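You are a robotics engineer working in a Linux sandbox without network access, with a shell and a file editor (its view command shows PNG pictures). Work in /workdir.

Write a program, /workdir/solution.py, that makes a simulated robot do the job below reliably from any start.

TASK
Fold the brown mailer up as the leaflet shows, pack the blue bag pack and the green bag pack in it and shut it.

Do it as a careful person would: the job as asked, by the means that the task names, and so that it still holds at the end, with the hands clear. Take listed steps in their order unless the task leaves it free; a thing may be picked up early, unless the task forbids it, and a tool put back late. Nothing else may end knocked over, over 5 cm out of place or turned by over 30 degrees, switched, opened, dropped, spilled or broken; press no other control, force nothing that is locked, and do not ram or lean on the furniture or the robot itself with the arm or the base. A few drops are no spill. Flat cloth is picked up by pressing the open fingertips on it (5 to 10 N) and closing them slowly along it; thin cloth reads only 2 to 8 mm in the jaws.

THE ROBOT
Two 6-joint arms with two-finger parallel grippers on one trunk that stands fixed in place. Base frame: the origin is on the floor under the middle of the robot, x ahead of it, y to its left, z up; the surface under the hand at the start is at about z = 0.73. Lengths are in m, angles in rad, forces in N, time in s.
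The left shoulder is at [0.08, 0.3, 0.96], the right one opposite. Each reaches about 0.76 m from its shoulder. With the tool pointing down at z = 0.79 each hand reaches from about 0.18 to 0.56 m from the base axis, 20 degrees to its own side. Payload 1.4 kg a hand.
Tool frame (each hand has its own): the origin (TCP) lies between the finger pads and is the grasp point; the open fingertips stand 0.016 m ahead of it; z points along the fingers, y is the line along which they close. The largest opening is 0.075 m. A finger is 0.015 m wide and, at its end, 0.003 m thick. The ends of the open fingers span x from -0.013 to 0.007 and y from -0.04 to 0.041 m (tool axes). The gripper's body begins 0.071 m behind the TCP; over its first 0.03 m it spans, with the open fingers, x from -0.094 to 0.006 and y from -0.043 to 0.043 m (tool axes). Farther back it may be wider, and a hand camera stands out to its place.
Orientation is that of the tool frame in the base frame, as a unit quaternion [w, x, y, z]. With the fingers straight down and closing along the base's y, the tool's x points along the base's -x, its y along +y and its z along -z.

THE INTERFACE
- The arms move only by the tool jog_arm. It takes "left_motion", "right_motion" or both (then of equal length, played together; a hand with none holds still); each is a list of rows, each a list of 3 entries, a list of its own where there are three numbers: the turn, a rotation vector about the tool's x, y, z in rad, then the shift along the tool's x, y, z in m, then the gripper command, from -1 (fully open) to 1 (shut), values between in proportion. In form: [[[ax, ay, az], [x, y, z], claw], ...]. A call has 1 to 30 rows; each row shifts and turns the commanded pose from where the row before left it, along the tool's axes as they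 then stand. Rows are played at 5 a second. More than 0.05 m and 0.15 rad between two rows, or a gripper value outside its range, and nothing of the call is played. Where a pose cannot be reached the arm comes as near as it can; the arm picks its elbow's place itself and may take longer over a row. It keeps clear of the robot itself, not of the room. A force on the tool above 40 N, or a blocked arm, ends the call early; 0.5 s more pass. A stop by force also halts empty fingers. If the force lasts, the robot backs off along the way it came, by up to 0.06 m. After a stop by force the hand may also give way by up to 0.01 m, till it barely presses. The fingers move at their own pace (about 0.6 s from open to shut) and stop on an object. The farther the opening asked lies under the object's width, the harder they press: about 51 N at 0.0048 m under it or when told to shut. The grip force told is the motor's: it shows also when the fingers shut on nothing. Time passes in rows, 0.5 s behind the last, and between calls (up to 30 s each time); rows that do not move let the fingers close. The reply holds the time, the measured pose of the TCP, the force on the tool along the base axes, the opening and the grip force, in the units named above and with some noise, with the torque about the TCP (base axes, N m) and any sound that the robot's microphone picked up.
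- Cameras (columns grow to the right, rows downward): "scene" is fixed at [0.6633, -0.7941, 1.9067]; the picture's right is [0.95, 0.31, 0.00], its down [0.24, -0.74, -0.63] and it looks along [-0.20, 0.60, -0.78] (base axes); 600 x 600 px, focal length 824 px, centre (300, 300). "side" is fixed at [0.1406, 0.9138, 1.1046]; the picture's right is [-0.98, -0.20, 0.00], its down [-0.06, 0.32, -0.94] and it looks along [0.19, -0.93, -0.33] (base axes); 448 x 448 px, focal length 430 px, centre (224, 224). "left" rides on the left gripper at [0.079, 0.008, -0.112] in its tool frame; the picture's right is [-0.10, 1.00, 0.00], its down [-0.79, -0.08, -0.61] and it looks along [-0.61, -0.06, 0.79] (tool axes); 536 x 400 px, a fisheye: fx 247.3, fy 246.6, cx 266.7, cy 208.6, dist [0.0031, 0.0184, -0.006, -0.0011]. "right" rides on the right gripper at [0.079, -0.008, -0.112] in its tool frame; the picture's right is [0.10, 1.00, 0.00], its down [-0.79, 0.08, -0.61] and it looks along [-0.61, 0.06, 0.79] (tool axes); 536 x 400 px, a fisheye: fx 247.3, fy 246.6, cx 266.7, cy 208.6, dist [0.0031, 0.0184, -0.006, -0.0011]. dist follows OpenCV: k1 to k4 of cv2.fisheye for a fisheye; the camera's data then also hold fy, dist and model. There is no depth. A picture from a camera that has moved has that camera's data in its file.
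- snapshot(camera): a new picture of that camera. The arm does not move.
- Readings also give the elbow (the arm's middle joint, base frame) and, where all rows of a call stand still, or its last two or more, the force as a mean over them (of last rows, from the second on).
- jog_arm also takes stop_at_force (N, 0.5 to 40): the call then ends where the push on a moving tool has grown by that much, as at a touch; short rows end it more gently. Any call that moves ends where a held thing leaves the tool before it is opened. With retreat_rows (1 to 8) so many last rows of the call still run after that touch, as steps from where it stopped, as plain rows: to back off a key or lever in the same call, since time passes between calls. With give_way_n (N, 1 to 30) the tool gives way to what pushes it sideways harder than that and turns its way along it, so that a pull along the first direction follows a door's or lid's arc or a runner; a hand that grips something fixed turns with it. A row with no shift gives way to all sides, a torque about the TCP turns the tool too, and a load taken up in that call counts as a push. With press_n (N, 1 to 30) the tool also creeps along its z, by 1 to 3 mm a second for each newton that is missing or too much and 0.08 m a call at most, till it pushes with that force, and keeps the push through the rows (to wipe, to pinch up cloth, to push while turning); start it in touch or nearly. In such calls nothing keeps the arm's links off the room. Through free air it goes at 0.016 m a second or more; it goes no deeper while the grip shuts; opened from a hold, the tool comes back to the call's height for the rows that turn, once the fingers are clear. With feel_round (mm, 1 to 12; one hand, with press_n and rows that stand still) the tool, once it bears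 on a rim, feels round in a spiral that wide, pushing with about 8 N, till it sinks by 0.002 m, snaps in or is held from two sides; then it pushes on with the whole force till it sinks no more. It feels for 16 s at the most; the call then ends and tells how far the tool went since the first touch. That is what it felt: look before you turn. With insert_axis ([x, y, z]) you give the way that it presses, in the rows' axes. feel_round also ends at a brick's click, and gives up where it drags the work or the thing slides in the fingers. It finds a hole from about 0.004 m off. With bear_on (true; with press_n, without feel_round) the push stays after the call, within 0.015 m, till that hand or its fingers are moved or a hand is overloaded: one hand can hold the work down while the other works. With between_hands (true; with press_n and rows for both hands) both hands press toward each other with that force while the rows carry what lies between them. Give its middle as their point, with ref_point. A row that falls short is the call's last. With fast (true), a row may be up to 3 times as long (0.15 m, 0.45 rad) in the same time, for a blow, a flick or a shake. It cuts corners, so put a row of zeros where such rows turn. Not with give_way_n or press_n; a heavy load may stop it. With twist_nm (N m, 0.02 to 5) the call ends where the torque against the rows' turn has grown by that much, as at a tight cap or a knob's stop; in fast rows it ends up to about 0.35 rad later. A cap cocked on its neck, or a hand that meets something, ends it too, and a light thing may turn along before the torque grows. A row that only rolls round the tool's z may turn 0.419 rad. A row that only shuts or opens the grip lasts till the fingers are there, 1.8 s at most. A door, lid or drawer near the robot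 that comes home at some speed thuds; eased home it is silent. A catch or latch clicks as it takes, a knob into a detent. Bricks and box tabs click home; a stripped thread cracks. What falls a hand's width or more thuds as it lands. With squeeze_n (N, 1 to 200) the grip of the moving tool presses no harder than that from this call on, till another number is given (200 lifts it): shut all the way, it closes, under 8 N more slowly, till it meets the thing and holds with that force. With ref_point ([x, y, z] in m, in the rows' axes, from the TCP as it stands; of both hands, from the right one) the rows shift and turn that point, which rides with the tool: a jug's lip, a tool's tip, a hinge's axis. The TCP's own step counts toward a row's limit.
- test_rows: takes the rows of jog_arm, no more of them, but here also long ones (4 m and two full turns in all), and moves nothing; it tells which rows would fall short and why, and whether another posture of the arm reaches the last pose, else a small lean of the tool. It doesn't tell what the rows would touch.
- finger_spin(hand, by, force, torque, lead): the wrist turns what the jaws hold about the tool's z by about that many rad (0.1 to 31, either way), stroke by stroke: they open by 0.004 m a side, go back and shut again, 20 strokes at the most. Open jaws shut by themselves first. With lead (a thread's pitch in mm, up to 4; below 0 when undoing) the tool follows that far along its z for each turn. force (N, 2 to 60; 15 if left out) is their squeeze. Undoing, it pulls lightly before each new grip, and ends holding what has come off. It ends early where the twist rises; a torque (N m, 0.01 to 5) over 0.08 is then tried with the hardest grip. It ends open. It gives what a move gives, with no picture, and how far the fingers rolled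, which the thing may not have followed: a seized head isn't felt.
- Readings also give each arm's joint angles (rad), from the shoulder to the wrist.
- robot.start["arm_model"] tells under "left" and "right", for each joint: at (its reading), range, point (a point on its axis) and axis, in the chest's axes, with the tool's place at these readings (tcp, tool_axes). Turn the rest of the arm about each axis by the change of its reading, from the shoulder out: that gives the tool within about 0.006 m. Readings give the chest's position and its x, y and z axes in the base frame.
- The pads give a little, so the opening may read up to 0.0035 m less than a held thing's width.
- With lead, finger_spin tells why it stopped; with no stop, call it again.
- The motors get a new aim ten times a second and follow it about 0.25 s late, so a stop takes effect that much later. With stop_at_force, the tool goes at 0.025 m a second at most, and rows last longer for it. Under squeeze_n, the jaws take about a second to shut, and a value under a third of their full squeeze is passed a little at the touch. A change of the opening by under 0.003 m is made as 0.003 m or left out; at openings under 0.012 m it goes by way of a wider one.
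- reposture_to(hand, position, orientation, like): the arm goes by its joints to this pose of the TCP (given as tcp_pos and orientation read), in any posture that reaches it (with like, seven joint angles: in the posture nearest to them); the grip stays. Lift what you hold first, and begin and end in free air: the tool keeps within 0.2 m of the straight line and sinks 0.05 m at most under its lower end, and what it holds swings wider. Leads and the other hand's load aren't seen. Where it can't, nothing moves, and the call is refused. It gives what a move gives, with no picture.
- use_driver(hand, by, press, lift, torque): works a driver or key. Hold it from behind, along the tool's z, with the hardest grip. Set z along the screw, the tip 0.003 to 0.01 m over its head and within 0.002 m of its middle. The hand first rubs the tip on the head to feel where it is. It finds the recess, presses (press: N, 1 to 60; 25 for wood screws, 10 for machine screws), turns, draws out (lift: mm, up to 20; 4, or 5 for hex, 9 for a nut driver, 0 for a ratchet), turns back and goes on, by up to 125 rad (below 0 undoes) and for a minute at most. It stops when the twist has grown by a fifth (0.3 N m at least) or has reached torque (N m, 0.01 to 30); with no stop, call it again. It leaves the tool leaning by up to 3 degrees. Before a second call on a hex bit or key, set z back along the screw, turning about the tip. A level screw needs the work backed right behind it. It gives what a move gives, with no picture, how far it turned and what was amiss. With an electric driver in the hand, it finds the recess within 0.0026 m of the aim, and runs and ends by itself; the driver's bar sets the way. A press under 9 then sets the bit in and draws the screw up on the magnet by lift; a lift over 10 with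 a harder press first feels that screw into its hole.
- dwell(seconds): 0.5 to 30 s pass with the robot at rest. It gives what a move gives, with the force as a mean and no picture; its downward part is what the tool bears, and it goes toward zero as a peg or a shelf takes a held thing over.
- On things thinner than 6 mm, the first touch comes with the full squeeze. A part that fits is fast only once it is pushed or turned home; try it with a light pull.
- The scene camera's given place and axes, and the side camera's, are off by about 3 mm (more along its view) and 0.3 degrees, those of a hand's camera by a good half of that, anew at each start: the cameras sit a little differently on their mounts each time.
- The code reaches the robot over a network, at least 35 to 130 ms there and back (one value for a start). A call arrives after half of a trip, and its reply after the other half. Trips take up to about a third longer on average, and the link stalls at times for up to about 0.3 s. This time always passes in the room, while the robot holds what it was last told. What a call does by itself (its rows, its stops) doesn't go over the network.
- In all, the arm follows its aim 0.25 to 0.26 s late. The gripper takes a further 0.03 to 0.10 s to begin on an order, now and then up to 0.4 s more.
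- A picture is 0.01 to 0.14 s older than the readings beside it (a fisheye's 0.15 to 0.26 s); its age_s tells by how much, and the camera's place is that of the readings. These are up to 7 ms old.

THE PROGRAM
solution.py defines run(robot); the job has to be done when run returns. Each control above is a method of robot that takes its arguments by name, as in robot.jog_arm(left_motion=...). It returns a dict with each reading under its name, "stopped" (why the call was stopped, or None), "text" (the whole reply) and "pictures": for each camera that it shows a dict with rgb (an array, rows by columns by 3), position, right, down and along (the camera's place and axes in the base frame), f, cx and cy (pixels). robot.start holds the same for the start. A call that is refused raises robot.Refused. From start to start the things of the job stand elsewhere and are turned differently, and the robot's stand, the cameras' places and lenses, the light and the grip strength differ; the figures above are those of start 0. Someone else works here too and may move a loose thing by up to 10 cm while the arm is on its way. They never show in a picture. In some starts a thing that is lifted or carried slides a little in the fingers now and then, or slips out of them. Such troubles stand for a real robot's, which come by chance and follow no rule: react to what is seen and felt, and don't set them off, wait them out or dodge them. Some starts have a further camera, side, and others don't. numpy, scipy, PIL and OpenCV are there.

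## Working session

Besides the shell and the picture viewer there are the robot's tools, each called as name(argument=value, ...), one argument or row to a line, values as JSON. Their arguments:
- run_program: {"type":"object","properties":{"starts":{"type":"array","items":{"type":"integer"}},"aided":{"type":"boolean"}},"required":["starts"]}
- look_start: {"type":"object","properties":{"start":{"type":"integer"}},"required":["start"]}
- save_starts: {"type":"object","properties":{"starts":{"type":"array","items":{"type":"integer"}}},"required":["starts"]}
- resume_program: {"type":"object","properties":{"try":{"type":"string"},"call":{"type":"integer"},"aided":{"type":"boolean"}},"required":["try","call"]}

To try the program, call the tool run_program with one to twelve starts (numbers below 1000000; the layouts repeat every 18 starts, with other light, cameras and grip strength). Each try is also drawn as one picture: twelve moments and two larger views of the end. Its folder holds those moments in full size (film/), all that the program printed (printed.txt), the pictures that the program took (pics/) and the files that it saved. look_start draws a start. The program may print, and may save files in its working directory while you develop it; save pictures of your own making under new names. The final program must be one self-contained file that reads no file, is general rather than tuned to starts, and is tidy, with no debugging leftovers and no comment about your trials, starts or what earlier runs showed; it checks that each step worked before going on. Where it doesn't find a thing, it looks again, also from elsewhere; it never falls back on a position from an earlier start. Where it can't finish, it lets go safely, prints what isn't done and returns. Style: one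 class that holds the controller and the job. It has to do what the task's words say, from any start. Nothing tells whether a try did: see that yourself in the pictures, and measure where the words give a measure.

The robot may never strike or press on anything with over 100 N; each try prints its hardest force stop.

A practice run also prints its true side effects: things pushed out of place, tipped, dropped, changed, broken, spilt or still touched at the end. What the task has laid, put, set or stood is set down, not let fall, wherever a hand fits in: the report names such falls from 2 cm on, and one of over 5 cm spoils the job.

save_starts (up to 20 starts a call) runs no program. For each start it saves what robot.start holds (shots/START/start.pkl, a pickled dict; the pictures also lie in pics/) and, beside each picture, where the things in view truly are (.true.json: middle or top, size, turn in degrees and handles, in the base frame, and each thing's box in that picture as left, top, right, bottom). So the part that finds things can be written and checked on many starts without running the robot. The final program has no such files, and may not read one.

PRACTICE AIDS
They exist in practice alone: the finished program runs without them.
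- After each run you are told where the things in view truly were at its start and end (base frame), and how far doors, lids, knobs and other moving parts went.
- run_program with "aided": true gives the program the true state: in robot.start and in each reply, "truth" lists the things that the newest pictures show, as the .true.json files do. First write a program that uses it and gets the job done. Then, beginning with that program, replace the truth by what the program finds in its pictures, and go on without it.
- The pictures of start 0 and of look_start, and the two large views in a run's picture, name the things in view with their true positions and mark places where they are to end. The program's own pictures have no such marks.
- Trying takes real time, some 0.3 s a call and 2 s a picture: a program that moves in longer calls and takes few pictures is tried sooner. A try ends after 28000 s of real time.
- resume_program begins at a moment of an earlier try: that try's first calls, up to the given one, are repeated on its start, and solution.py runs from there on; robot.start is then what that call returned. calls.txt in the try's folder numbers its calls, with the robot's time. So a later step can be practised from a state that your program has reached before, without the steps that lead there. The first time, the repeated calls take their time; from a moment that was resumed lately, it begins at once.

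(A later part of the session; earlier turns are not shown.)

```bash
cd /workdir && cat src/2_sight.py src/3_survey.py
```

```text
    # ----------------------------------------------------------------------- sight

    def picture(self, camera):
        """A picture with its camera's pose, its colours as shares of brightness, and what blocks it."""
        lens = self.robot.snapshot(camera=camera)['pictures'][camera]
        rgb = cv2.GaussianBlur(lens['rgb'].astype(np.float32), (0, 0), 0.7)
        total = rgb.sum(2) + 40
        view = SimpleNamespace(lens=lens, light=total / 3, tint=rgb / total[..., None],
                               warmth=(rgb[..., 0] - rgb[..., 2]) / total,
                               origin=(np.array(lens['position']) - [0, 0, TABLE]) * 1000,
                               axes=np.array([lens['right'], lens['down'], lens['along']]).T)
        for hand, name in NAME.items():
            if name == camera:
                p, R = self.read_pose(hand)
                q = self.read_joints(hand)
                view.arm = hand, q, self.target[hand] - q, R.T @ (lens['position'] - p), R.T @ view.axes
                view.origin, view.axes = self.camera_pose(*view.arm)
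        rays = pixel_rays(view, 4)
        ground = view.origin - rays * view.origin[2] / np.minimum(rays[..., 2:], -0.01)
        bench = (np.abs(ground[..., :2] - [450, 0]) < [250, 480]).all(-1)
        clear, bench = (cv2.resize(np.float32(mask), rgb.shape[1::-1]) > 0.6
                        for mask in (~self.blocked(view.origin, rays), bench))
        view.clear = np.float32(clear & (view.light > 30))
        table = np.percentile(np.r_[view.warmth[bench & clear], 0], 25)
        view.card = np.float32(np.clip((view.warmth - table - 0.075) / 0.025, -1, 1) * view.clear)
        return view

    def camera_pose(self, hand, q, lag, offset, axes, error=None):
        e = self.error[hand] if error is None else error
        p, R = self.sensed_pose(hand, q, lag, e)
        return (p + R @ (offset + axes @ e[12:15]) - [0, 0, TABLE]) * 1000, R @ axes @ rot(e[15:18])

    def blocked(self, origin, rays):
        """Which rays from a camera meet the arms or the robot's stand."""
        balls = np.vstack([self.balls(hand, self.read_joints(hand), self.read_width(hand)) for hand in NAME]) - [*origin, 0]
        x, y, z, radius = balls[np.linalg.norm(balls[:, :3], axis=1) > balls[:, 3] + 5].T
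        along = np.clip(rays @ [x, y, z], 0, None)
        hidden = (x ** 2 + y ** 2 + z ** 2 - along ** 2 < (radius + 3) ** 2).any(-1)
        for height in (50, 90, 130):
            level = origin + rays * min(height - origin[2], 0) / np.minimum(rays[..., 2:], -0.01)
            hidden |= (level[..., 0] < 175) & (np.abs(level[..., 1]) < 440)
        return hidden

    @staticmethod
    def plan_view(view, grid, image):
        """An image's values at the points of a grid, less their median; NaN where they are hidden."""
        pixels = project(view, grid)
        values, hidden = sample(image, pixels), ~(sample(view.clear, pixels) > 0.5)
        values[hidden] = np.nan
        return values if hidden.all() else values - np.nanmedian(values, axis=(0, 1))

    @staticmethod
    def card_map(views, grid):
        """Summed over the views: +1 where a point shows brown card, -1 where it does not, 0 where it is hidden."""
        return sum(np.nan_to_num(sample(view.card, project(view, grid))) for view in views)

    @staticmethod
    def rims(place, angles):
        """Points along the edges of both faces of every panel, in the base frame, and the edges' directions."""
        turn, parts = spin(place[2]), []
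        for name, (R, t) in panel_poses(angles).items():
            parts += [((points @ R.T + t) @ turn.T + [*place[:2], 0], along @ (turn @ R).T) for points, along in RIMS[name]]
        return [np.vstack(part) for part in zip(*parts)]

    def find_edges(self, view, place, angles, reach):
        """Where the outline that the mailer should show against the table is really seen."""
        points, along = self.rims(place, angles)
        cover, pixels = silhouette(view, points), project(view, points)
        scale = view.lens['f'] / np.linalg.norm(view.origin - points, axis=1, keepdims=True)
        along = project(view, points + along) - pixels
        length = np.linalg.norm(along, axis=1, keepdims=True)
        index = np.tile(np.flatnonzero(length > 0.35 * scale), 2)
        normal = along[index, ::-1] / length[index] * np.repeat([(1, -1), (-1, 1)], len(index) // 2, axis=0)
        beyond = pixels[index, None] + (normal * np.maximum(3 * scale[index], 2))[:, None] * np.array([[1], [1.6], [2.2]])
        bare = ((sample(cover, beyond) < 0.5) & (sample(view.clear, beyond) > 0.5)).all(1)
        index, normal = index[bare], normal[bare]
        apart = (pixels[index] - pixels[index, None]) @ [1, 1j] / (normal @ [1, 1j] * scale[index, 0])[:, None]
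        outdone = (np.abs(apart.imag) < 3.5) & (apart.real > 0.1) & (apart.real < 10) & (normal @ normal.T > 0.7)
        index, normal = index[~outdone.any(1)], normal[~outdone.any(1)]
        if not len(index):
            return index, normal, normal, np.zeros(0, bool)
        grain, steps = np.maximum(1.2 * scale[index], 1), np.arange(-reach - 1.5, reach + 1.6, 0.5)
        lines = pixels[index, None] + (normal * grain)[:, None] * steps[:, None]
        warmth, light = sample(view.warmth, lines), sample(view.light, lines)
        drop = np.nan_to_num(warmth[:, :-4] - warmth[:, 4:]) * (light[:, 4:] > 35)
        peak = drop[:, 1:-1].argmax(1) + 1
        before, top, after = (drop[np.arange(len(peak)), peak + i] for i in (-1, 0, 1))
        offset = steps[peak + 2] + np.clip((before - after) / np.minimum(before - 2 * top + after, -1e-6) / 4, -0.5, 0.5)
        return index, pixels[index] + normal * grain * offset[:, None], normal / grain, top > 0.03

    def fit_outline(self, scene, spread, reaches):
        """Fit the variables of `scene`, which gives views, place and angles, to the edges seen.

        Returns the variables, the share of the outline that agrees, and its length in points."""
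        x = np.zeros(len(spread))
        for reach in reaches:
            views, place, angles = scene(x)
            edges = [self.find_edges(view, place, angles, reach) for view in views]
            strong = np.concatenate([edge[3] for edge in edges])

            def misses(x):
                views, place, angles = scene(x)
                points = self.rims(place, angles)[0]
                return np.concatenate([((project(view, points[index]) - seen) * normal).sum(1)
                                       for view, (index, seen, normal, _) in zip(views, edges)])

            miss, slope = jacobian(misses, x, spread)
            prior, step = 1 + reach ** 2 / 10, np.zeros(len(x))
            for _ in range(4):
                weighted = slope.T * strong / (1 + ((miss + slope @ step) / max(0.6, reach / 5)) ** 2)
                step = -np.linalg.solve(weighted @ slope + prior * np.eye(len(x)), weighted @ miss + prior * x / spread)
            x = x + step * spread
        agree = strong & (np.abs(misses(x)) < 1.5)
        return x, agree.sum() / max(len(agree), 1), len(agree)

    def fit_place(self, views, place, angles, reaches, loose=()):
        """Refine the mailer's place, and the angles of the `loose` panels."""
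        def scene(x):
            return views, place + x[:3], {**angles, **{name: angles[name] + change for name, change in zip(loose, x[3:])}}

        x, share, count = self.fit_outline(scene, np.array([10, 10, 4] + [5] * len(loose), float), reaches)
        return (*scene(x)[1:], share, count)

    @staticmethod
    def search(grid, layers, turns):
        """Best place and turn for square patterns on their maps, and its share of the top score."""
        size = len(layers[0][1])
        best = (-np.inf,)
        for turn in turns:
            matrix = cv2.getRotationMatrix2D((size // 2, size // 2), float(turn), 1)
            scores = sum(cv2.matchTemplate(np.float32(image), cv2.warpAffine(np.float32(pattern), matrix, (size, size)),
                                           cv2.TM_CCORR) for image, pattern in layers)
            _, score, _, (column, row) = cv2.minMaxLoc(scores)
            best = max(best, (score, *grid[row + size // 2, column + size // 2, :2], turn))
        return np.array(best[1:], float), best[0] / sum(np.abs(pattern).sum() for _, pattern in layers)

    def search_flat(self, views):
        """The place at which the flat blank best covers the card seen in the views."""
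        grid, patch = plan_grid(6, -150, 1050, 600), plan_grid(6, -300, 301, 300)
        card = self.card_map(views, grid)
        return self.search(grid, [(card, flat_shape(patch) * 2.0 - flat_shape(patch, 30))], range(-180, 180, 4))[0]

    def search_near(self, views):
        """The place, within a push of the known one, at which the mailer best lies on the card seen."""
        points = np.vstack([(rim_points(PANELS[name][3], inset=5)[0] @ R.T + t)[::4]
                            for name, (R, t) in panel_poses(self.angle).items()])
        shifts = plan_grid(8, -144, 145, 144).reshape(-1, 1, 3) + [*self.place[:2], 0]
        best = (-np.inf,)
        for turn in self.place[2] + np.arange(-60, 61, 5):
            cards = [self.card_map([view], shifts + points @ spin(turn).T) for view in views]
            scores = sum(np.minimum(card, 3 * card).sum(1) for card in cards)
            best = max(best, (scores.max(), *shifts[scores.argmax(), 0, :2], turn))
        return np.array(best[1:])

    def search_fold(self, views, place, angles, name):
        """The angle at which a panel best explains the card seen; where several do, the nearest to the known one."""
        def score(angle):
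            rims = self.rims(place, {**angles, name: angle})[0]
            area = sum((silhouette(view, rims) * view.card).sum() *
                       (np.linalg.norm(view.origin - rims[0]) / view.lens['f']) ** 2 for view in views)
            return area - 12 * abs(angle - angles[name])

        return float(max([angles[name], *range(0, 121, 8)], key=score))

    def search_pack(self, name, view, near=None, top=17, half=27.5):
        """A pack's place and how well it matches: a coloured band between two white ends."""
        if near is None:
            step, grid, turns = 4, plan_grid(4, 80, 850, 680, top - 4), range(0, 180, 6)
        else:
            step, turns = 1.5, near[2] + np.arange(-20, 21, 2)
            grid = plan_grid(step, -130, 130, 130, top) + [*near[:2], 0]
        strength = self.plan_view(view, grid, view.tint) @ PACK_TINT[name]
        colour = np.nan_to_num(np.clip((strength - 0.035) / 0.015, -1, 1))
        white = np.nan_to_num(np.clip(self.plan_view(view, grid, np.log(view.light)) / 0.3, -1, 1))
        x, y, _ = np.abs(np.moveaxis(plan_grid(step, -72, 73, 72), -1, 0))
        band, ring, ends = (x < 38) & (y < half), (x < 46) & (y < half + 7.5), (x > 40) & (x < 56) & (y < half - 1.5)
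        return self.search(grid, [(colour, band * 2.0 - ring), (white, ends * 0.7)], turns)

    def fit_camera(self, view, reaches):
        """The view as it must have been taken for the mailer to lie at its known place."""
        def scene(x):
            turn, moved = rot(x[3:] * DEG), SimpleNamespace(**vars(view))
            moved.origin, moved.axes = view.origin + x[:3], turn @ view.axes
            return [moved], self.place, self.angle

        x, share, count = self.fit_outline(scene, np.array([15, 15, 10, 4, 4, 4.0]), reaches)
        return scene(x)[0][0], share, count

    def look(self, *unknown):
        """Measure where the mailer is and how its `unknown` panels and its lid stand."""
        loose = list(dict.fromkeys(unknown + self.loose))

        def fits(place):
            angles = dict(self.angle)
            rough = self.fit_place(views, place, angles, (14, 10, 7))[0]
            for name in unknown:
                angles[name] = self.search_fold(views, rough, angles, name)
            starts = [{**angles, name: angles[name] + change} for name in loose[:2] for change in (-7, 7)]
            return [self.fit_place(views, place, start, (14, 10, 7, 5, 3, 2, 2), loose) for start in [angles] + starts]

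        hands = [hand for hand in NAME if hand != self.holder]
        for ahead in (310, 400, 250):
            self.go({hand: self.aside(hand, ahead) for hand in hands}, rest=3)
            views = [self.picture(camera) for camera in ['scene'] + [NAME[hand] for hand in hands]]
            found = fits(self.place)
            if max(fit[2] for fit in found) < 0.75:
                found += fits(self.search_near(views))
            best = max(fit[2] for fit in found)
            place, angles, share, count = next(fit for fit in found if fit[2] > best - 0.03)
            self.report('look', place, angles, share, count, unknown)
            if share > 0.5 and count > 60:
                self.place, self.angle = place, angles
                return
        raise Trouble('the mailer is not seen')

    # ---------------------------------------------------------------------- survey

    def find_room(self, views):
        """How far ahead the leaflet stands, from the brown drawings on it; sets the working depth."""
        grid = plan_grid(4, self.place[0], 1000, 400)
        on_blank = flat_shape((grid - [*self.place[:2], 0]) @ spin(self.place[2]), 25)
        brown = cv2.erode(np.uint8(self.card_map(views, grid) > 0.5), np.ones((3, 3))) & ~on_blank
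        rows = np.flatnonzero(np.cumsum(brown.sum(1)) > 12)
        self.limit = grid[rows[0], 0, 0] - 20 if len(rows) else self.blank_middle()[0] + 260
        self.depth = float(np.interp(self.limit, (640, 690, 800, 840), (400, 435, 435, 465)))

    def blank_middle(self):
        return self.place[:2] + spin(self.place[2])[:2] @ BLANK_MIDDLE

    def find_blank(self):
        """Set the flat blank's place from new pictures; if it is hidden, move the arms and look again."""
        for y in (400, 520, 250, 400):
            views = [self.picture('scene')]
            place, _, share, count = self.fit_place(views, self.search_flat(views), self.angle, (8, 5, 3, 2, 2))
            self.report('blank', place, share, count)
            if share > 0.6 and count > 100:
                self.place = place
                return views
            self.go({hand: self.free((300, hand * y, 230), (0,)) for hand in NAME}, rest=2)
        raise Trouble('the flat mailer is not found')

    def calibrate(self, hand, turns):
        """Learn an arm's errors from pictures of the blank, taken with the hand in several attitudes."""
        x, y = self.blank_middle()
        x, y = np.clip(x - 20, 340, self.limit - 190), y + hand * 30
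        azimuth = np.arctan2(y - hand * 300, x - 80) / DEG

        def pose(heel, roll, pitch):
            legs = [self.free(np.array([x, y, 100]) - back * spin(azimuth)[:, 0],
                              (azimuth + hand * heel * share, hand * roll * share, pitch), 75)
                    for share in (1, 0.8, 0.6, 0.4) for back in (0, 40, 80, 120, 160)]
            return next((leg for leg in legs if self.ease(hand, leg) > 0.15), legs[-1])

        self.sightings[hand] = []
        for turn in turns + [None]:
            self.go({hand: pose(*turn) if turn else self.aside(hand)}, rest=4)
            view = self.picture(NAME[hand])
            seen, share, count = self.fit_camera(view, (24, 17, 12, 8, 5, 3, 2, 2)[2 * (len(self.sightings[hand]) > 1):])
            self.report('camera', seen.origin - view.origin, rotvec(seen.axes @ view.axes.T) / DEG, share, count)
            if share > 0.6 and count > 60:
                self.sightings[hand].append((view.arm, seen.origin, seen.axes))
                self.refit_arm(hand)
        return len(self.sightings[hand]) > 0.75 * len(turns)

    def refit_arm(self, hand):
        """Fit the arm's errors to its sightings; straight ahead of its shoulder it reads nearly true."""
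        ahead = np.array([0.4, hand * 0.3, 0.85])
        q = self.unchain(self.links[hand], ahead, DOWN)

        def misses(error):
            parts = [(error - ERROR_MEAN) / ERROR_SPREAD, (self.true_pose(hand, q, error)[0] - ahead) / 0.004]
            for arm, origin, axes in self.sightings[hand]:
                p, R = self.camera_pose(*arm, error)
                parts += [(p - origin) / 0.7, rotvec(R @ axes.T) / (0.2 * DEG)]
            return np.concatenate(parts)

        for _ in range(2):
            miss, slope = jacobian(misses, self.error[hand], ERROR_SPREAD)
            self.error[hand] = self.error[hand] - ERROR_SPREAD * np.linalg.lstsq(slope, miss, rcond=None)[0]

    def calibrate_arms(self, turns):
        """Calibrate both arms against the scene camera; repeat it if the blank was moved meanwhile."""
        for _ in range(3):
            before = self.place
            good = [self.calibrate(hand, turns) for hand in NAME]
            self.find_blank()
            if all(good) and np.abs(self.place - before).max() < 2:
                return
        raise Trouble('the hand cameras do not agree with the scene camera')

    def survey(self):
        self.park(LEFT, RIGHT)
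        self.find_room(self.find_blank())
        self.calibrate_arms(SURVEY_TURNS[:3])

    def drag_blank(self, goal):
        """Press the blank with both hands and slide it toward `goal`."""
        grid = plan_grid(10, -110, 270, 210).reshape(-1, 3)
        grid = grid[flat_shape(grid, -22)]
        places = np.linspace(self.place, goal, 13)
        halfway = grid @ spin(places[6, 2]).T + [*places[6, :2], 0]
        middle = halfway.mean(0)
        hover, stroke = {}, {}
        for hand in NAME:
            point = grid[np.argmin(np.hypot(1.5 * (halfway[:, 0] - self.depth - 10), halfway[:, 1] - middle[1] - hand * 170))]
            path = [spin(place[2]) @ point + [*place[:2], 3] for place in places]
            turn, press = (-hand * 65, 0, -25), np.array([0, 0, -8.0])
            hover[hand] = self.free(path[0] + [0, 0, 40], turn, 0)
            stroke[hand] = ([self.spot(path[0], turn, rows=5), self.spot(path[0], turn, push=press, rows=3)] +
                            [self.spot(b, turn, push=press + 4.5 * (b - a) / (np.linalg.norm(b - a) + 0.3), rows=1)
                             for a, b in zip(path, path[1:])] +
                            [self.spot(path[-1], turn, push=press, rows=2), self.spot(path[-1], turn, rows=2),
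                             self.spot(path[-1] + [0, 0, 40], turn, rows=3), self.aside(hand)])
        self.go(hover)
        self.go(stroke)

    def align_blank(self):
        """Bring the blank before the robot, its lid ahead and to one side."""
        self.park(LEFT, RIGHT)
        self.find_blank()
        side = LEFT if wrap(self.place[2]) > 0 else RIGHT
        goal = np.array([self.depth, -side * 40, side * 62])
        outline = self.rims(np.zeros(3), self.angle)[0]
        for _ in range(16):
            turn = wrap(goal[2] - self.place[2])
            if abs(turn) < 5 and np.abs(goal - self.place)[:2].max() < 18:
                self.mirror = side
                return
            heading = self.place[2] + np.clip(turn, -35, 35)
            shift = goal[:2] + spin(goal[2])[:2] @ BLANK_MIDDLE - self.blank_middle()
            x, y = self.blank_middle() + np.clip(shift, -70, 70) - spin(heading)[:2] @ BLANK_MIDDLE
            x = min(x, max(self.limit, self.depth + 225) - (outline @ spin(heading)[0]).max())
            self.drag_blank((x, y, heading))
            self.find_blank()
        raise Trouble('the mailer cannot be brought before the robot')

    # ----------------------------------------------------------------------- packs

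    def find_pack(self, name, hand):
        """Search the table for a pack, first on one hand's side, and return its place."""
        views, height = [], 200 + self.angle['back'] / 2
        for side, x, y in ((hand, 420, 350), (hand, 290, 400), (hand, 450, 170), (-hand, 420, 350), (-hand, 290, 400)):
            self.go({side: self.free((x, side * y, height), (0, 0, -8), 75), -side: self.aside(-side)}, rest=3)
            for camera in (NAME[side], 'scene'):
                views.append(self.picture(camera))
                place, score = self.search_pack(name, views[-1])
                self.report('pack', name, place, score)
                if score > 0.62:
                    return place
        place, score = max((self.search_pack(name, view, top=45, half=12) for view in views), key=lambda found: found[1])
        self.report('edge', name, place, score)
        if score > 0.5:
            self.topple_pack(place)
        raise Trouble(f'the {name} pack is not found lying flat')

    def topple_pack(self, place):
        """Lay a pack that stands on its edge flat again, toward the middle of the table."""
        hand, top, across = LEFT if place[1] > 0 else RIGHT, np.r_[place[:2], 40], spin(place[2])[:, 1]
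        across *= np.sign(across[:2] @ ((self.depth, hand * 300) - place[:2]))
        turn = self.pack_grasp(hand, place)[1]
        self.go({hand: self.free(top - 40 * across + [0, 0, 50], turn, 0), -hand: self.aside(-hand)})
        self.go({hand: [self.spot(top - 40 * across, turn), self.spot(top + 25 * across, turn, pace=6),
                        self.spot(top + 25 * across + [0, 0, 50], turn)]})

    def pack_grasp(self, hand, place):
        """How easily the jaws lie across a pack, and the best attitude for it."""
        return max((min(0.25, *(self.ease(hand, self.spot((*place[:2], z), (heel, 0, pitch), 75)) for z in (4, 70))) -
                    abs(pitch + 20) / 300, (wrap(heel), 0, pitch))
                   for heel in (place[2], place[2] + 180) for pitch in (-30, -20, -5, 10))

    def grip_pack(self, name, hand, place):
        """Come down on a pack, looking at it on the way, and close the jaws on it."""
        def sight(height, **more):
            point = np.r_[place[:2], height]
            self.go({hand: dict(self.spot(point, turn, 75), **more)}, rest=4)
            seen, score = self.search_pack(name, self.picture(NAME[hand]), place)
            self.report('near', name, seen, score)
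            return seen, score, point - self.where(hand)[0]

        for _ in range(6):
            ease, turn = self.pack_grasp(hand, place)
            if ease < 0.08:
                self.shove_pack(hand, place)
                place = self.find_pack(name, hand)
                continue
            seen, score, _ = sight(70, swing=True, pace=0.035)
            if score < 0.58 or np.hypot(*(seen - place)[:2]) > 20:
                place = seen if score >= 0.58 else self.find_pack(name, hand)
                continue
            place, turn = seen, (turn[0] + wrap(2 * (seen[2] - turn[0])) / 2, *turn[1:])
            seen, score, miss = sight(32, pace=0.01)
            point = np.r_[place[:2] + np.clip(miss[:2], -12, 12), 0]
            if score > 0.4 and np.hypot(*(seen - place)[:2]) < 12:
                self.go({hand: self.spot(point + [0, 0, 5], turn, pace=6)}, rest=2)
                self.trace('astride', hand)
                if self.where(hand)[0][2] < 12:
                    self.go({hand: self.spot(point + [0, 0, 5], turn, 0, rows=7)}, squeeze_n=10)
                    self.trace('gripped', hand)
                    if 50 < self.read_width(hand) < 60:
                        return point, turn
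            self.go({hand: [self.spot(*self.where(hand), 75, rows=4), self.spot(point + [0, 0, 70], turn)]}, squeeze_n=200)
        raise Trouble(f'the {name} pack cannot be gripped')

    def shove_pack(self, hand, place):
        """Slide a pack that lies too near or too far for a grip toward an easy place, with the fingertips on it."""
        top, way = np.r_[place[:2], 17], np.r_[(400, hand * 330) - place[:2], 0]
        way /= np.linalg.norm(way)
        heel = np.arctan2(place[1] - hand * 300, place[0] - 80) / DEG
        turn = max(((heel + swerve, 0, pitch) for swerve in (0, -70, 70) for pitch in (-40, -10, 15)),
                   key=lambda turn: min(self.ease(hand, self.spot(top + [0, 0, z], turn, 0)) for z in (0, 40)))
        self.go({hand: self.free(top + [0, 0, 40], turn, 0)})
        self.go({hand: [self.spot(top, turn, pace=7), self.spot(top, turn, push=(0, 0, -5), rows=3),
                        self.spot(top + 70 * way, turn, push=2 * way - [0, 0, 5], pace=10),
                        self.spot(top + 70 * way + [0, 0, 60], turn)]})

    def move_pack_aside(self, name, hand):
        """Lay a pack well to the side, where the folding does not reach it and a hand takes it easily."""
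        place = self.find_pack(name, hand)
        hand = LEFT if place[1] > 0 else RIGHT
        goal = np.array([self.depth - 25, hand * 470, 0])
        if any(np.hypot(*(goal - other)[:2]) < 130 for other in self.packs.values()):
            goal += [120, -hand * 40, 0]
        for _ in range(4):
            if abs(place[1]) > 400 and place[0] < goal[0] + 60 and self.pack_grasp(hand, place)[0] > 0.2:
                self.packs[name] = place
                return
            point, turn = self.grip_pack(name, hand, place)
            final = (0, 0, turn[2])
            self.go({hand: [self.spot(point + [0, 0, 15], turn), self.spot(goal + [0, 0, 15], final),
                            self.spot(goal + [0, 0, 4], final, pace=7)]}, rest=1)
            self.trace('aside', hand)
            self.go({hand: [self.spot(goal + [0, 0, 4], final, 75, rows=4), self.spot(goal + [0, 0, 70], final)]},
                    rest=3, squeeze_n=200)
            place, score = self.search_pack(name, self.picture(NAME[hand]), goal * [1, 1, 0])
            self.report('laid', name, place, score)
            if score < 0.58:
                place = self.find_pack(name, hand)
        raise Trouble(f'the {name} pack cannot be moved aside')
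```

```bash
cd /workdir && cat src/5_walls.py src/6_sides.py
```

```text
    # -------------------------------------------------------- front and back walls

    def on_wall(self, crease, along, radius, slope, lean, width=0, press=0, moment=0, **more):
        """Jaws on a wall whose crease lies at X = crease and which rises at `slope` from -X.

        `press` keeps the crease on the table while `moment` bends the wall over the base."""
        point = (crease - radius * np.cos(slope * DEG), along, 1.5 + radius * np.sin(slope * DEG))
        through = (crease - np.sign(crease) * 1000 * moment / max(press, 1), np.clip(along, -75, 75), 0)
        return self.leg(point, (-90, 90 - slope, -lean), width, push=(0, 0, -press), at=through, **more)

    def check_grip(self, hand, what):
        self.trace('grip ' + what, hand)
        if not 1 < self.read_width(hand) < 9:
            raise Trouble(f'the {what} is not in the jaws')

    def take_front_wall(self, hand, along):
        def jaws(radius, width, **more):
            return self.on_wall(-54, along + (radius - 32) * np.tan(30 * DEG), radius, self.angle['front'], 30, width, **more)

        self.go({hand: dict(jaws(110, 44), swing=True)})
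        self.go({hand: [jaws(75, 44), jaws(45, 30, pace=10), jaws(32, 26, pace=7), jaws(32, 0, rows=4)]})
        self.check_grip(hand, 'front wall')
        self.holder, self.held_place = hand, self.place

    def slide(self, hand, grip, place, lift=0):
        """Slide the mailer to `place`; `grip` gives the holding hand's leg for a lift and a place."""
        change = np.subtract(place, self.held_place)
        count = int(max(np.hypot(*change[:2]) / 30, abs(change[2]) / 8)) + 1
        self.go({hand: [grip(lift, place=self.held_place + change * i / count) for i in range(count + 1)] +
                       [grip(0, place=place, rows=2)]})
        self.place = self.held_place = np.array(place, float)

    def carry(self, along, slope, place, lift=4):
        """Slide the mailer to `place` by its front wall."""
        self.slide(self.holder, lambda up, **more: self.on_wall(-54, along, 32 + up, slope, 30, **more), place, lift)

    def start_front_wall(self):
        """One hand pinches the flat wall's edge up a little, the other slips under and folds it."""
        self.align_blank()
        lifter, folder = self.mirror, -self.mirror
        inset, tilt = ((-44, 3.5), (-46.5, 4.5), (-42, 4.5), (-45, 2.5), (-48, 5.5))[self.attempt]

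        def lift(roll, width, push=(0, 0, 0), height=6, rows=3):
            return self.leg((inset, 45, height), (-90, roll, -12), width, fingertip(1, max(width, 70)), push, rows=rows)

        def wedge(x, height=4.5, **more):
            return self.leg((x, -66, height), (-90, 66, 0), 26, fingertip(-1, 24), **more)

        def fold(slope, lift=0, width=0, **more):
            return self.on_wall(-54, -66, 41 + lift, slope, 0, width, **more)

        self.go({lifter: dict(lift(tilt, 75, height=70, rows=None), swing=True), folder: dict(wedge(-150, 70), swing=True)})
        self.go({lifter: [lift(tilt, 75, height=20), lift(tilt, 75, rows=4)],
                 folder: [wedge(-140, 22, rows=3), wedge(-135, 12, rows=3)]})
        self.go({lifter: lift(tilt, 75, (0, 0, -17), rows=4)})
        self.go({lifter: lift(tilt, 54, (2, 0, -17), rows=5)}, squeeze_n=7)
        self.go({lifter: lift(-6, 54, (2, 0, -17), rows=5)})
        self.trace('pinch', lifter)
        if self.read_width(lifter) < 55.5:
            raise Trouble('the edge of the front wall is not pinched')
        self.go({lifter: lift(-8, 54, (2, 0, -17), rows=1), folder: wedge(-125, rows=3)})
        self.go({folder: wedge(-93, push=(1, 0, 0), rows=4)})
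        self.trace('wedge', folder)
        self.go({folder: self.leg((-92.5, -66, 15.5), (-90, 66, 0), 0, rows=4)}, rest=2)
        self.check_grip(folder, 'front wall')
        self.go({folder: fold(28, press=6, moment=0.35, rows=3)})
        self.go({lifter: [lift(-6, 75), lift(-15, 75, height=70, rows=None), self.aside(lifter)]}, squeeze_n=200)
        self.go({folder: [fold(slope, press=7, moment=0.35) for slope in (45, 60, 75, 90)]})
        self.wait(8)
        self.go({folder: [fold(70, press=4, moment=0.2), fold(50)]})
        self.held_place = self.place
        self.slide(folder, lambda up, **more: fold(50, up, **more), (self.depth, -self.mirror * 30, self.mirror * 90), 4)
        self.go({folder: [fold(50, 0, 24, rows=3), fold(50, 59, 24)]})

    def turn_blank(self, y, turn):
        """Hold the front wall from the side away from the lid, and slide the mailer round."""
        if not self.holder:
            self.take_front_wall(-self.mirror, -25)
        self.carry(-25, self.angle['front'], (self.depth, self.mirror * y, self.mirror * turn))

    def start_back_wall(self):
        """One hand keeps the back wall flat while the other swings the base up by the front wall."""
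        def swung(angle, pull=4.0):
            a, slope = angle * DEG, 50 + angle * 0.6
            hinge = np.array([54 - 108 * np.cos(a), -25, 1.5 + 108 * np.sin(a)])
            point = hinge + 32 * np.array([-np.cos(slope * DEG), 0, np.sin(slope * DEG)])
            return self.leg(point, (-90, 90 - slope, -30), 0, push=pull * np.array([np.sin(a), 0, np.cos(a)]), at=hinge)

        def press(back, force=0, **more):
            return self.leg((70 + 0.65 * back, -20, 4 + back), (-90, -33, 0), 0, push=(0, 0, -force), **more)

        self.turn_blank(-70, 103)
        holder, presser = self.holder, -self.holder
        self.go({presser: [dict(press(80), swing=True), press(15), press(0, rows=3), press(0, 18, rows=5)]})
        self.go({holder: [swung(angle) for angle in range(10, 81, 10)]})
        self.wait(25)
        self.trace('swung', holder, presser)
        self.go({holder: [swung(angle, (angle - 40) / 10) for angle in range(70, 39, -10)]})
        self.go({presser: [press(0, rows=3), press(80), self.aside(presser)]})
        self.go({holder: [swung(angle, 0) for angle in range(30, -1, -10)]})
        self.check_grip(holder, 'front wall')

    def stand_front_wall(self):
        """Bend the front wall far over the base, so that it springs back to upright."""
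        def fold(slope, press):
            return self.on_wall(-54, -25, 32, slope, 30, press=press, moment=press * 0.055)

        if not self.holder:
            self.turn_blank(-70, 103)
        self.go({self.holder: [fold(slope, 8) for slope in range(67, 148, 10)]})
        self.wait(25)
        self.go({self.holder: [fold(135, 6), fold(120, 4), fold(105, 2), fold(90, 0)]})
        self.check_grip(self.holder, 'front wall')
        self.angle['front'] = 87
        self.turn_blank(-100, 40)
        self.look()

    def stand_back_wall(self):
        """Do the same with the back wall, holding it by an ear."""
        folder = self.mirror

        def fold(angle, width=0, back=0, press=0, **more):
            return self.on_wall(54, 120 + back * np.sin(50 * DEG), 34 + back * np.cos(50 * DEG), 180 - angle, 50,
                                width, press, press * 0.055, **more)

        if not self.holder and self.angle['back'] < 65:
            self.turn_blank(-100, 40)
            self.look()
        start = self.angle['back']
        self.go({folder: [dict(fold(start, 50, 110), swing=True), fold(start, 50, 50), fold(start, 40, pace=10),
                          fold(start, rows=5)]})
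        self.check_grip(folder, 'back ear')
        if self.holder:
            self.go({self.holder: [self.on_wall(-54, along, radius, 70, 30, width, rows=4, place=self.held_place)
                                   for along, radius, width in ((-25, 32, 0), (-25, 32, 30), (10, 95, 30))] +
                                  [self.aside(self.holder)]})
        self.angle['front'] = 75
        self.holder, self.held_place = None, self.place
        self.go({folder: [fold(angle, press=8) for angle in (55, 65, 75)]})
        self.slide(folder, lambda _, **more: fold(72, **more), (min(self.depth, 430), -folder * 130, 0))
        self.go({folder: [fold(angle, press=8) for angle in range(89, 150, 10)]})
        self.wait(25)
        self.snap('scene')
        self.trace('over', folder)
        self.go({folder: [fold(133, press=6), fold(118, press=4), fold(103, press=2), fold(89)]})
        self.slide(folder, lambda _, **more: fold(89, **more), (430, 0, 0))
        self.go({folder: [fold(89, 30, rows=4), fold(89, 30, 70)]})

    # --------------------------------------------------------- ears and side walls

    def front_grip(self, tip=0, press=14):
        """The holder's leg that keeps the front wall upright, the mailer tipped toward the holder's side."""
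        turn, pivot = rot([-tip * DEG, 0, 0]), np.array([0, 93, 0])
        return self.leg(pivot + turn @ ((-54, 48, 33.5) - pivot), turn @ attitude(-90, 0, -30), 0, push=(0, 0, -press),
                        at=(-54, 93 if tip else 35, 0), rows=4, place=self.held_place, mirror=self.holder)

    def take_box(self, hand):
        """Have a hand grip the upright front wall on its own side."""
        if self.holder != hand:
            if self.place[2] * hand < -20:
                self.turn_box(-hand, 0, 0)
            if self.holder:
                self.release_box()
                self.look()
            self.mirror = hand
            self.go({hand: dict(self.on_wall(-80, 130, 140, 88, 25, 44), swing=True)})
            self.take_front_wall(hand, 48)
            self.angle['front'] = 89
        self.mirror = hand

    def release_box(self):
        def jaws(crease, along, radius, width, **more):
            return self.on_wall(crease, along, radius, 89, 30, width, place=self.held_place, mirror=hand, **more)

        hand, self.holder = self.holder, None
        self.go({hand: [jaws(-54, 48, 32, 0, rows=3), jaws(-54, 48, 32, 30, rows=4), jaws(-54, 70, 100, 30)]})
        if self.place[2] * hand > 30:
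            self.go({hand: [self.free((275, hand * y, 170), (-hand * 90,)) for y in (-40, 120)]})
        else:
            self.go({hand: jaws(-80, 130, 140, 30)})

    def hold_box(self, hand):
        """Have a hand keep the mailer pressed on the table, square to the robot, for the other to work on."""
        if self.holder != hand:
            self.take_box(hand)
            self.carry(48, 90, (430, 0, 0), lift=2)
            self.go({hand: self.front_grip()})
            self.look()
        self.mirror = -hand

    def turn_box(self, hand, y, turn):
        """Turn the mailer so that its lid stands out of a wrist's way, and let go of it."""
        if self.holder or np.abs(self.place - (440, hand * y, hand * turn)).max() > 15:
            self.take_box(hand)
            self.carry(48, 90, (440, hand * y, hand * turn), lift=2)
            self.release_box()
            self.look()

    def fold_ear(self, hand, end):
        """Sweep an ear (end -1 front, +1 back) far inward with the shut fingertips."""
        def sweep(angle, clear=4, radius=31, height=18, force=0, **more):
            a = angle * DEG
            along, outward = np.array([-end * np.sin(a), np.cos(a), 0]), np.array([end * np.cos(a), np.sin(a), 0])
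            point = np.array([end * 55, 90, height]) + radius * along + clear * outward
            roll = np.interp(angle, (30, 130), (0, -30)) if end > 0 else 0
            return self.leg(point, (86, roll, 24), 0, push=-force * outward, **more)

        self.hold_box(-hand)
        self.go({hand: [dict(sweep(0, 26, 80, 90), swing=True), sweep(0, 26, 45, 30), sweep(0, 20)]})
        self.go({hand: [sweep(angle, force=1.2) for angle in np.linspace(10, 142 + 6 * end, 11)]}, rest=2)
        self.trace('ear', hand)
        self.wait(25)
        self.go({hand: [sweep(120), sweep(90), sweep(90, 50, height=40), sweep(90, 90, height=90)]})

    def nudge_back_wall(self, hand):
        """Push the back wall upright from behind, reaching in under the lid's wing; returns the way back."""
        def finger(x, out=0, **more):
            return self.leg((x, 74 + out, 36 + out / 2), (0, -62, -15), 0, mirror=hand, **more)

        self.go({hand: [dict(finger(70, 110), swing=True), finger(88, 40), finger(88), finger(57, pace=6)]}, rest=2)
        self.trace('nudged', hand)
        self.angle['back'] = 86
        return {hand: [finger(75), finger(65, 110)]}

    def roll_side(self, hand):
        """Lift a side flap by its edge, stand it up, roll it over the ears and seat it."""
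        def finger(y, z, roll, pitch, width, force=(0, 0), **more):
            return self.leg((-10, y, z), (0, roll, pitch), width, fingertip(-1, width), push=(0, *force), **more)

        def lift(angle, force=1.0, **more):
            c, s = np.cos(angle * DEG), np.sin(angle * DEG)
            return finger(93 + 100 * c, 100 * s, np.interp(angle, (45, 90), (-45, -10)), np.interp(angle, (10, 60), (0, -36)),
                          np.interp(angle, (60, 90), (0, 20)), (-force * s, force * c), **more)

        def over(angle, radius=40, **more):
            c, s = np.cos(angle * DEG), np.sin(angle * DEG)
            y = 89 - radius * s + 2 * c
            width = np.clip(np.interp(angle, (90, 135), (108, 97)) - y, 12, 62)
            return finger(y, 60 + radius * c + 2 * s, np.interp(angle, (90, 160), (-10, 0)), -36, width,
                          (-2.5 * c, -2.5 * s), **more)

        def astride(angle, force=1.5):
            c, s = np.cos(angle * DEG), np.sin(angle * DEG)
            return self.leg((-10, 93 + 42 * c + 3 * s, 42 * s), (0, max(angle - 112, -62), np.interp(angle, (40, 90), (-10, -36))),
                            66, fingertip(1, 66), push=(0, -force * s, force * c), pace=10)

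        self.hold_box(-hand)
        if self.angle['back'] < 85:
            self.go(self.nudge_back_wall(hand))
            self.look()
        if self.angle['top', hand] + self.angle['inner', hand] > 70 and self.angle['outer', hand] > 30:
            self.go({hand: [dict(finger(150, 130, -62, -10, 66), swing=True), finger(150, 85, -62, -10, 66)] +
                           [astride(angle) for angle in (35, 50, 65, 78, 90)]})
            self.snap(NAME[hand])
            self.trace('astride', hand)
        else:
            self.go({-hand: [self.front_grip(0, 2), self.front_grip(9, 2)],
                     hand: [dict(finger(260, 70, -45, 0, 0), swing=True), finger(245, 12, -45, 0, 0)]})
            self.go({hand: lift(6, 0, pace=10)})
            self.go({-hand: self.front_grip(), hand: lift(14, rows=4)})
            self.trace('under', hand)
            self.go({hand: [lift(angle) for angle in (25, 35, 45, 55, 67, 80, 92)] + [over(20)]})
            self.trace('up', hand)
            self.go({hand: [over(angle, pace=10) for angle in (35, 50, 65, 80, 95)]})
        self.go({hand: [over(angle, pace=10) for angle in (110, 125, 140, 155, 170)]})
        self.snap(NAME[hand])
        self.trace('over', hand)
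        self.seat_side(hand)

    def seat_side(self, hand):
        """Squeeze the rolled side flat low down, then stroke it downward till its two tabs click.

        Where they do not, the back wall's ear is in the way, and the other hand holds that wall upright."""
        def jaws(height, width, press=0, **more):
            return self.leg((-10, 96, height), (0, 0, -36), width, fingertip(1, max(width, 10)), (0, 0, -press), **more)

        self.sounds.clear()
        retreat = {}
        for stroke in range(4):
            self.go({hand: [jaws(28, 38, rows=4), jaws(16, 38, rows=6), jaws(18, 0, rows=7)]}, squeeze_n=200)
            self.trace('squeezed', hand)
            if not 5 < self.read_width(hand) < 17:
                raise Trouble('the rolled side is not in the jaws')
            self.go({hand: [jaws(18, 0, rows=2), jaws(10, 0, 16, rows=8), jaws(10, 0, 16, rows=2)]}, squeeze_n=8)
            self.snap(NAME[hand])
            self.trace('stroked', hand)
            seated = ' '.join(self.sounds).count('click') >= 2
            if not seated and self.holder:
                self.release_box()
                retreat = self.nudge_back_wall(-hand)
                seated = ' '.join(self.sounds).count('click') >= 2
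            self.go({hand: jaws(14, 0, rows=4)})
            if seated:
                break
        self.go({hand: [jaws(16, 28, rows=4), self.leg((-50, 91, 90), (0, 0, -36), 28)], **retreat}, squeeze_n=200)
```

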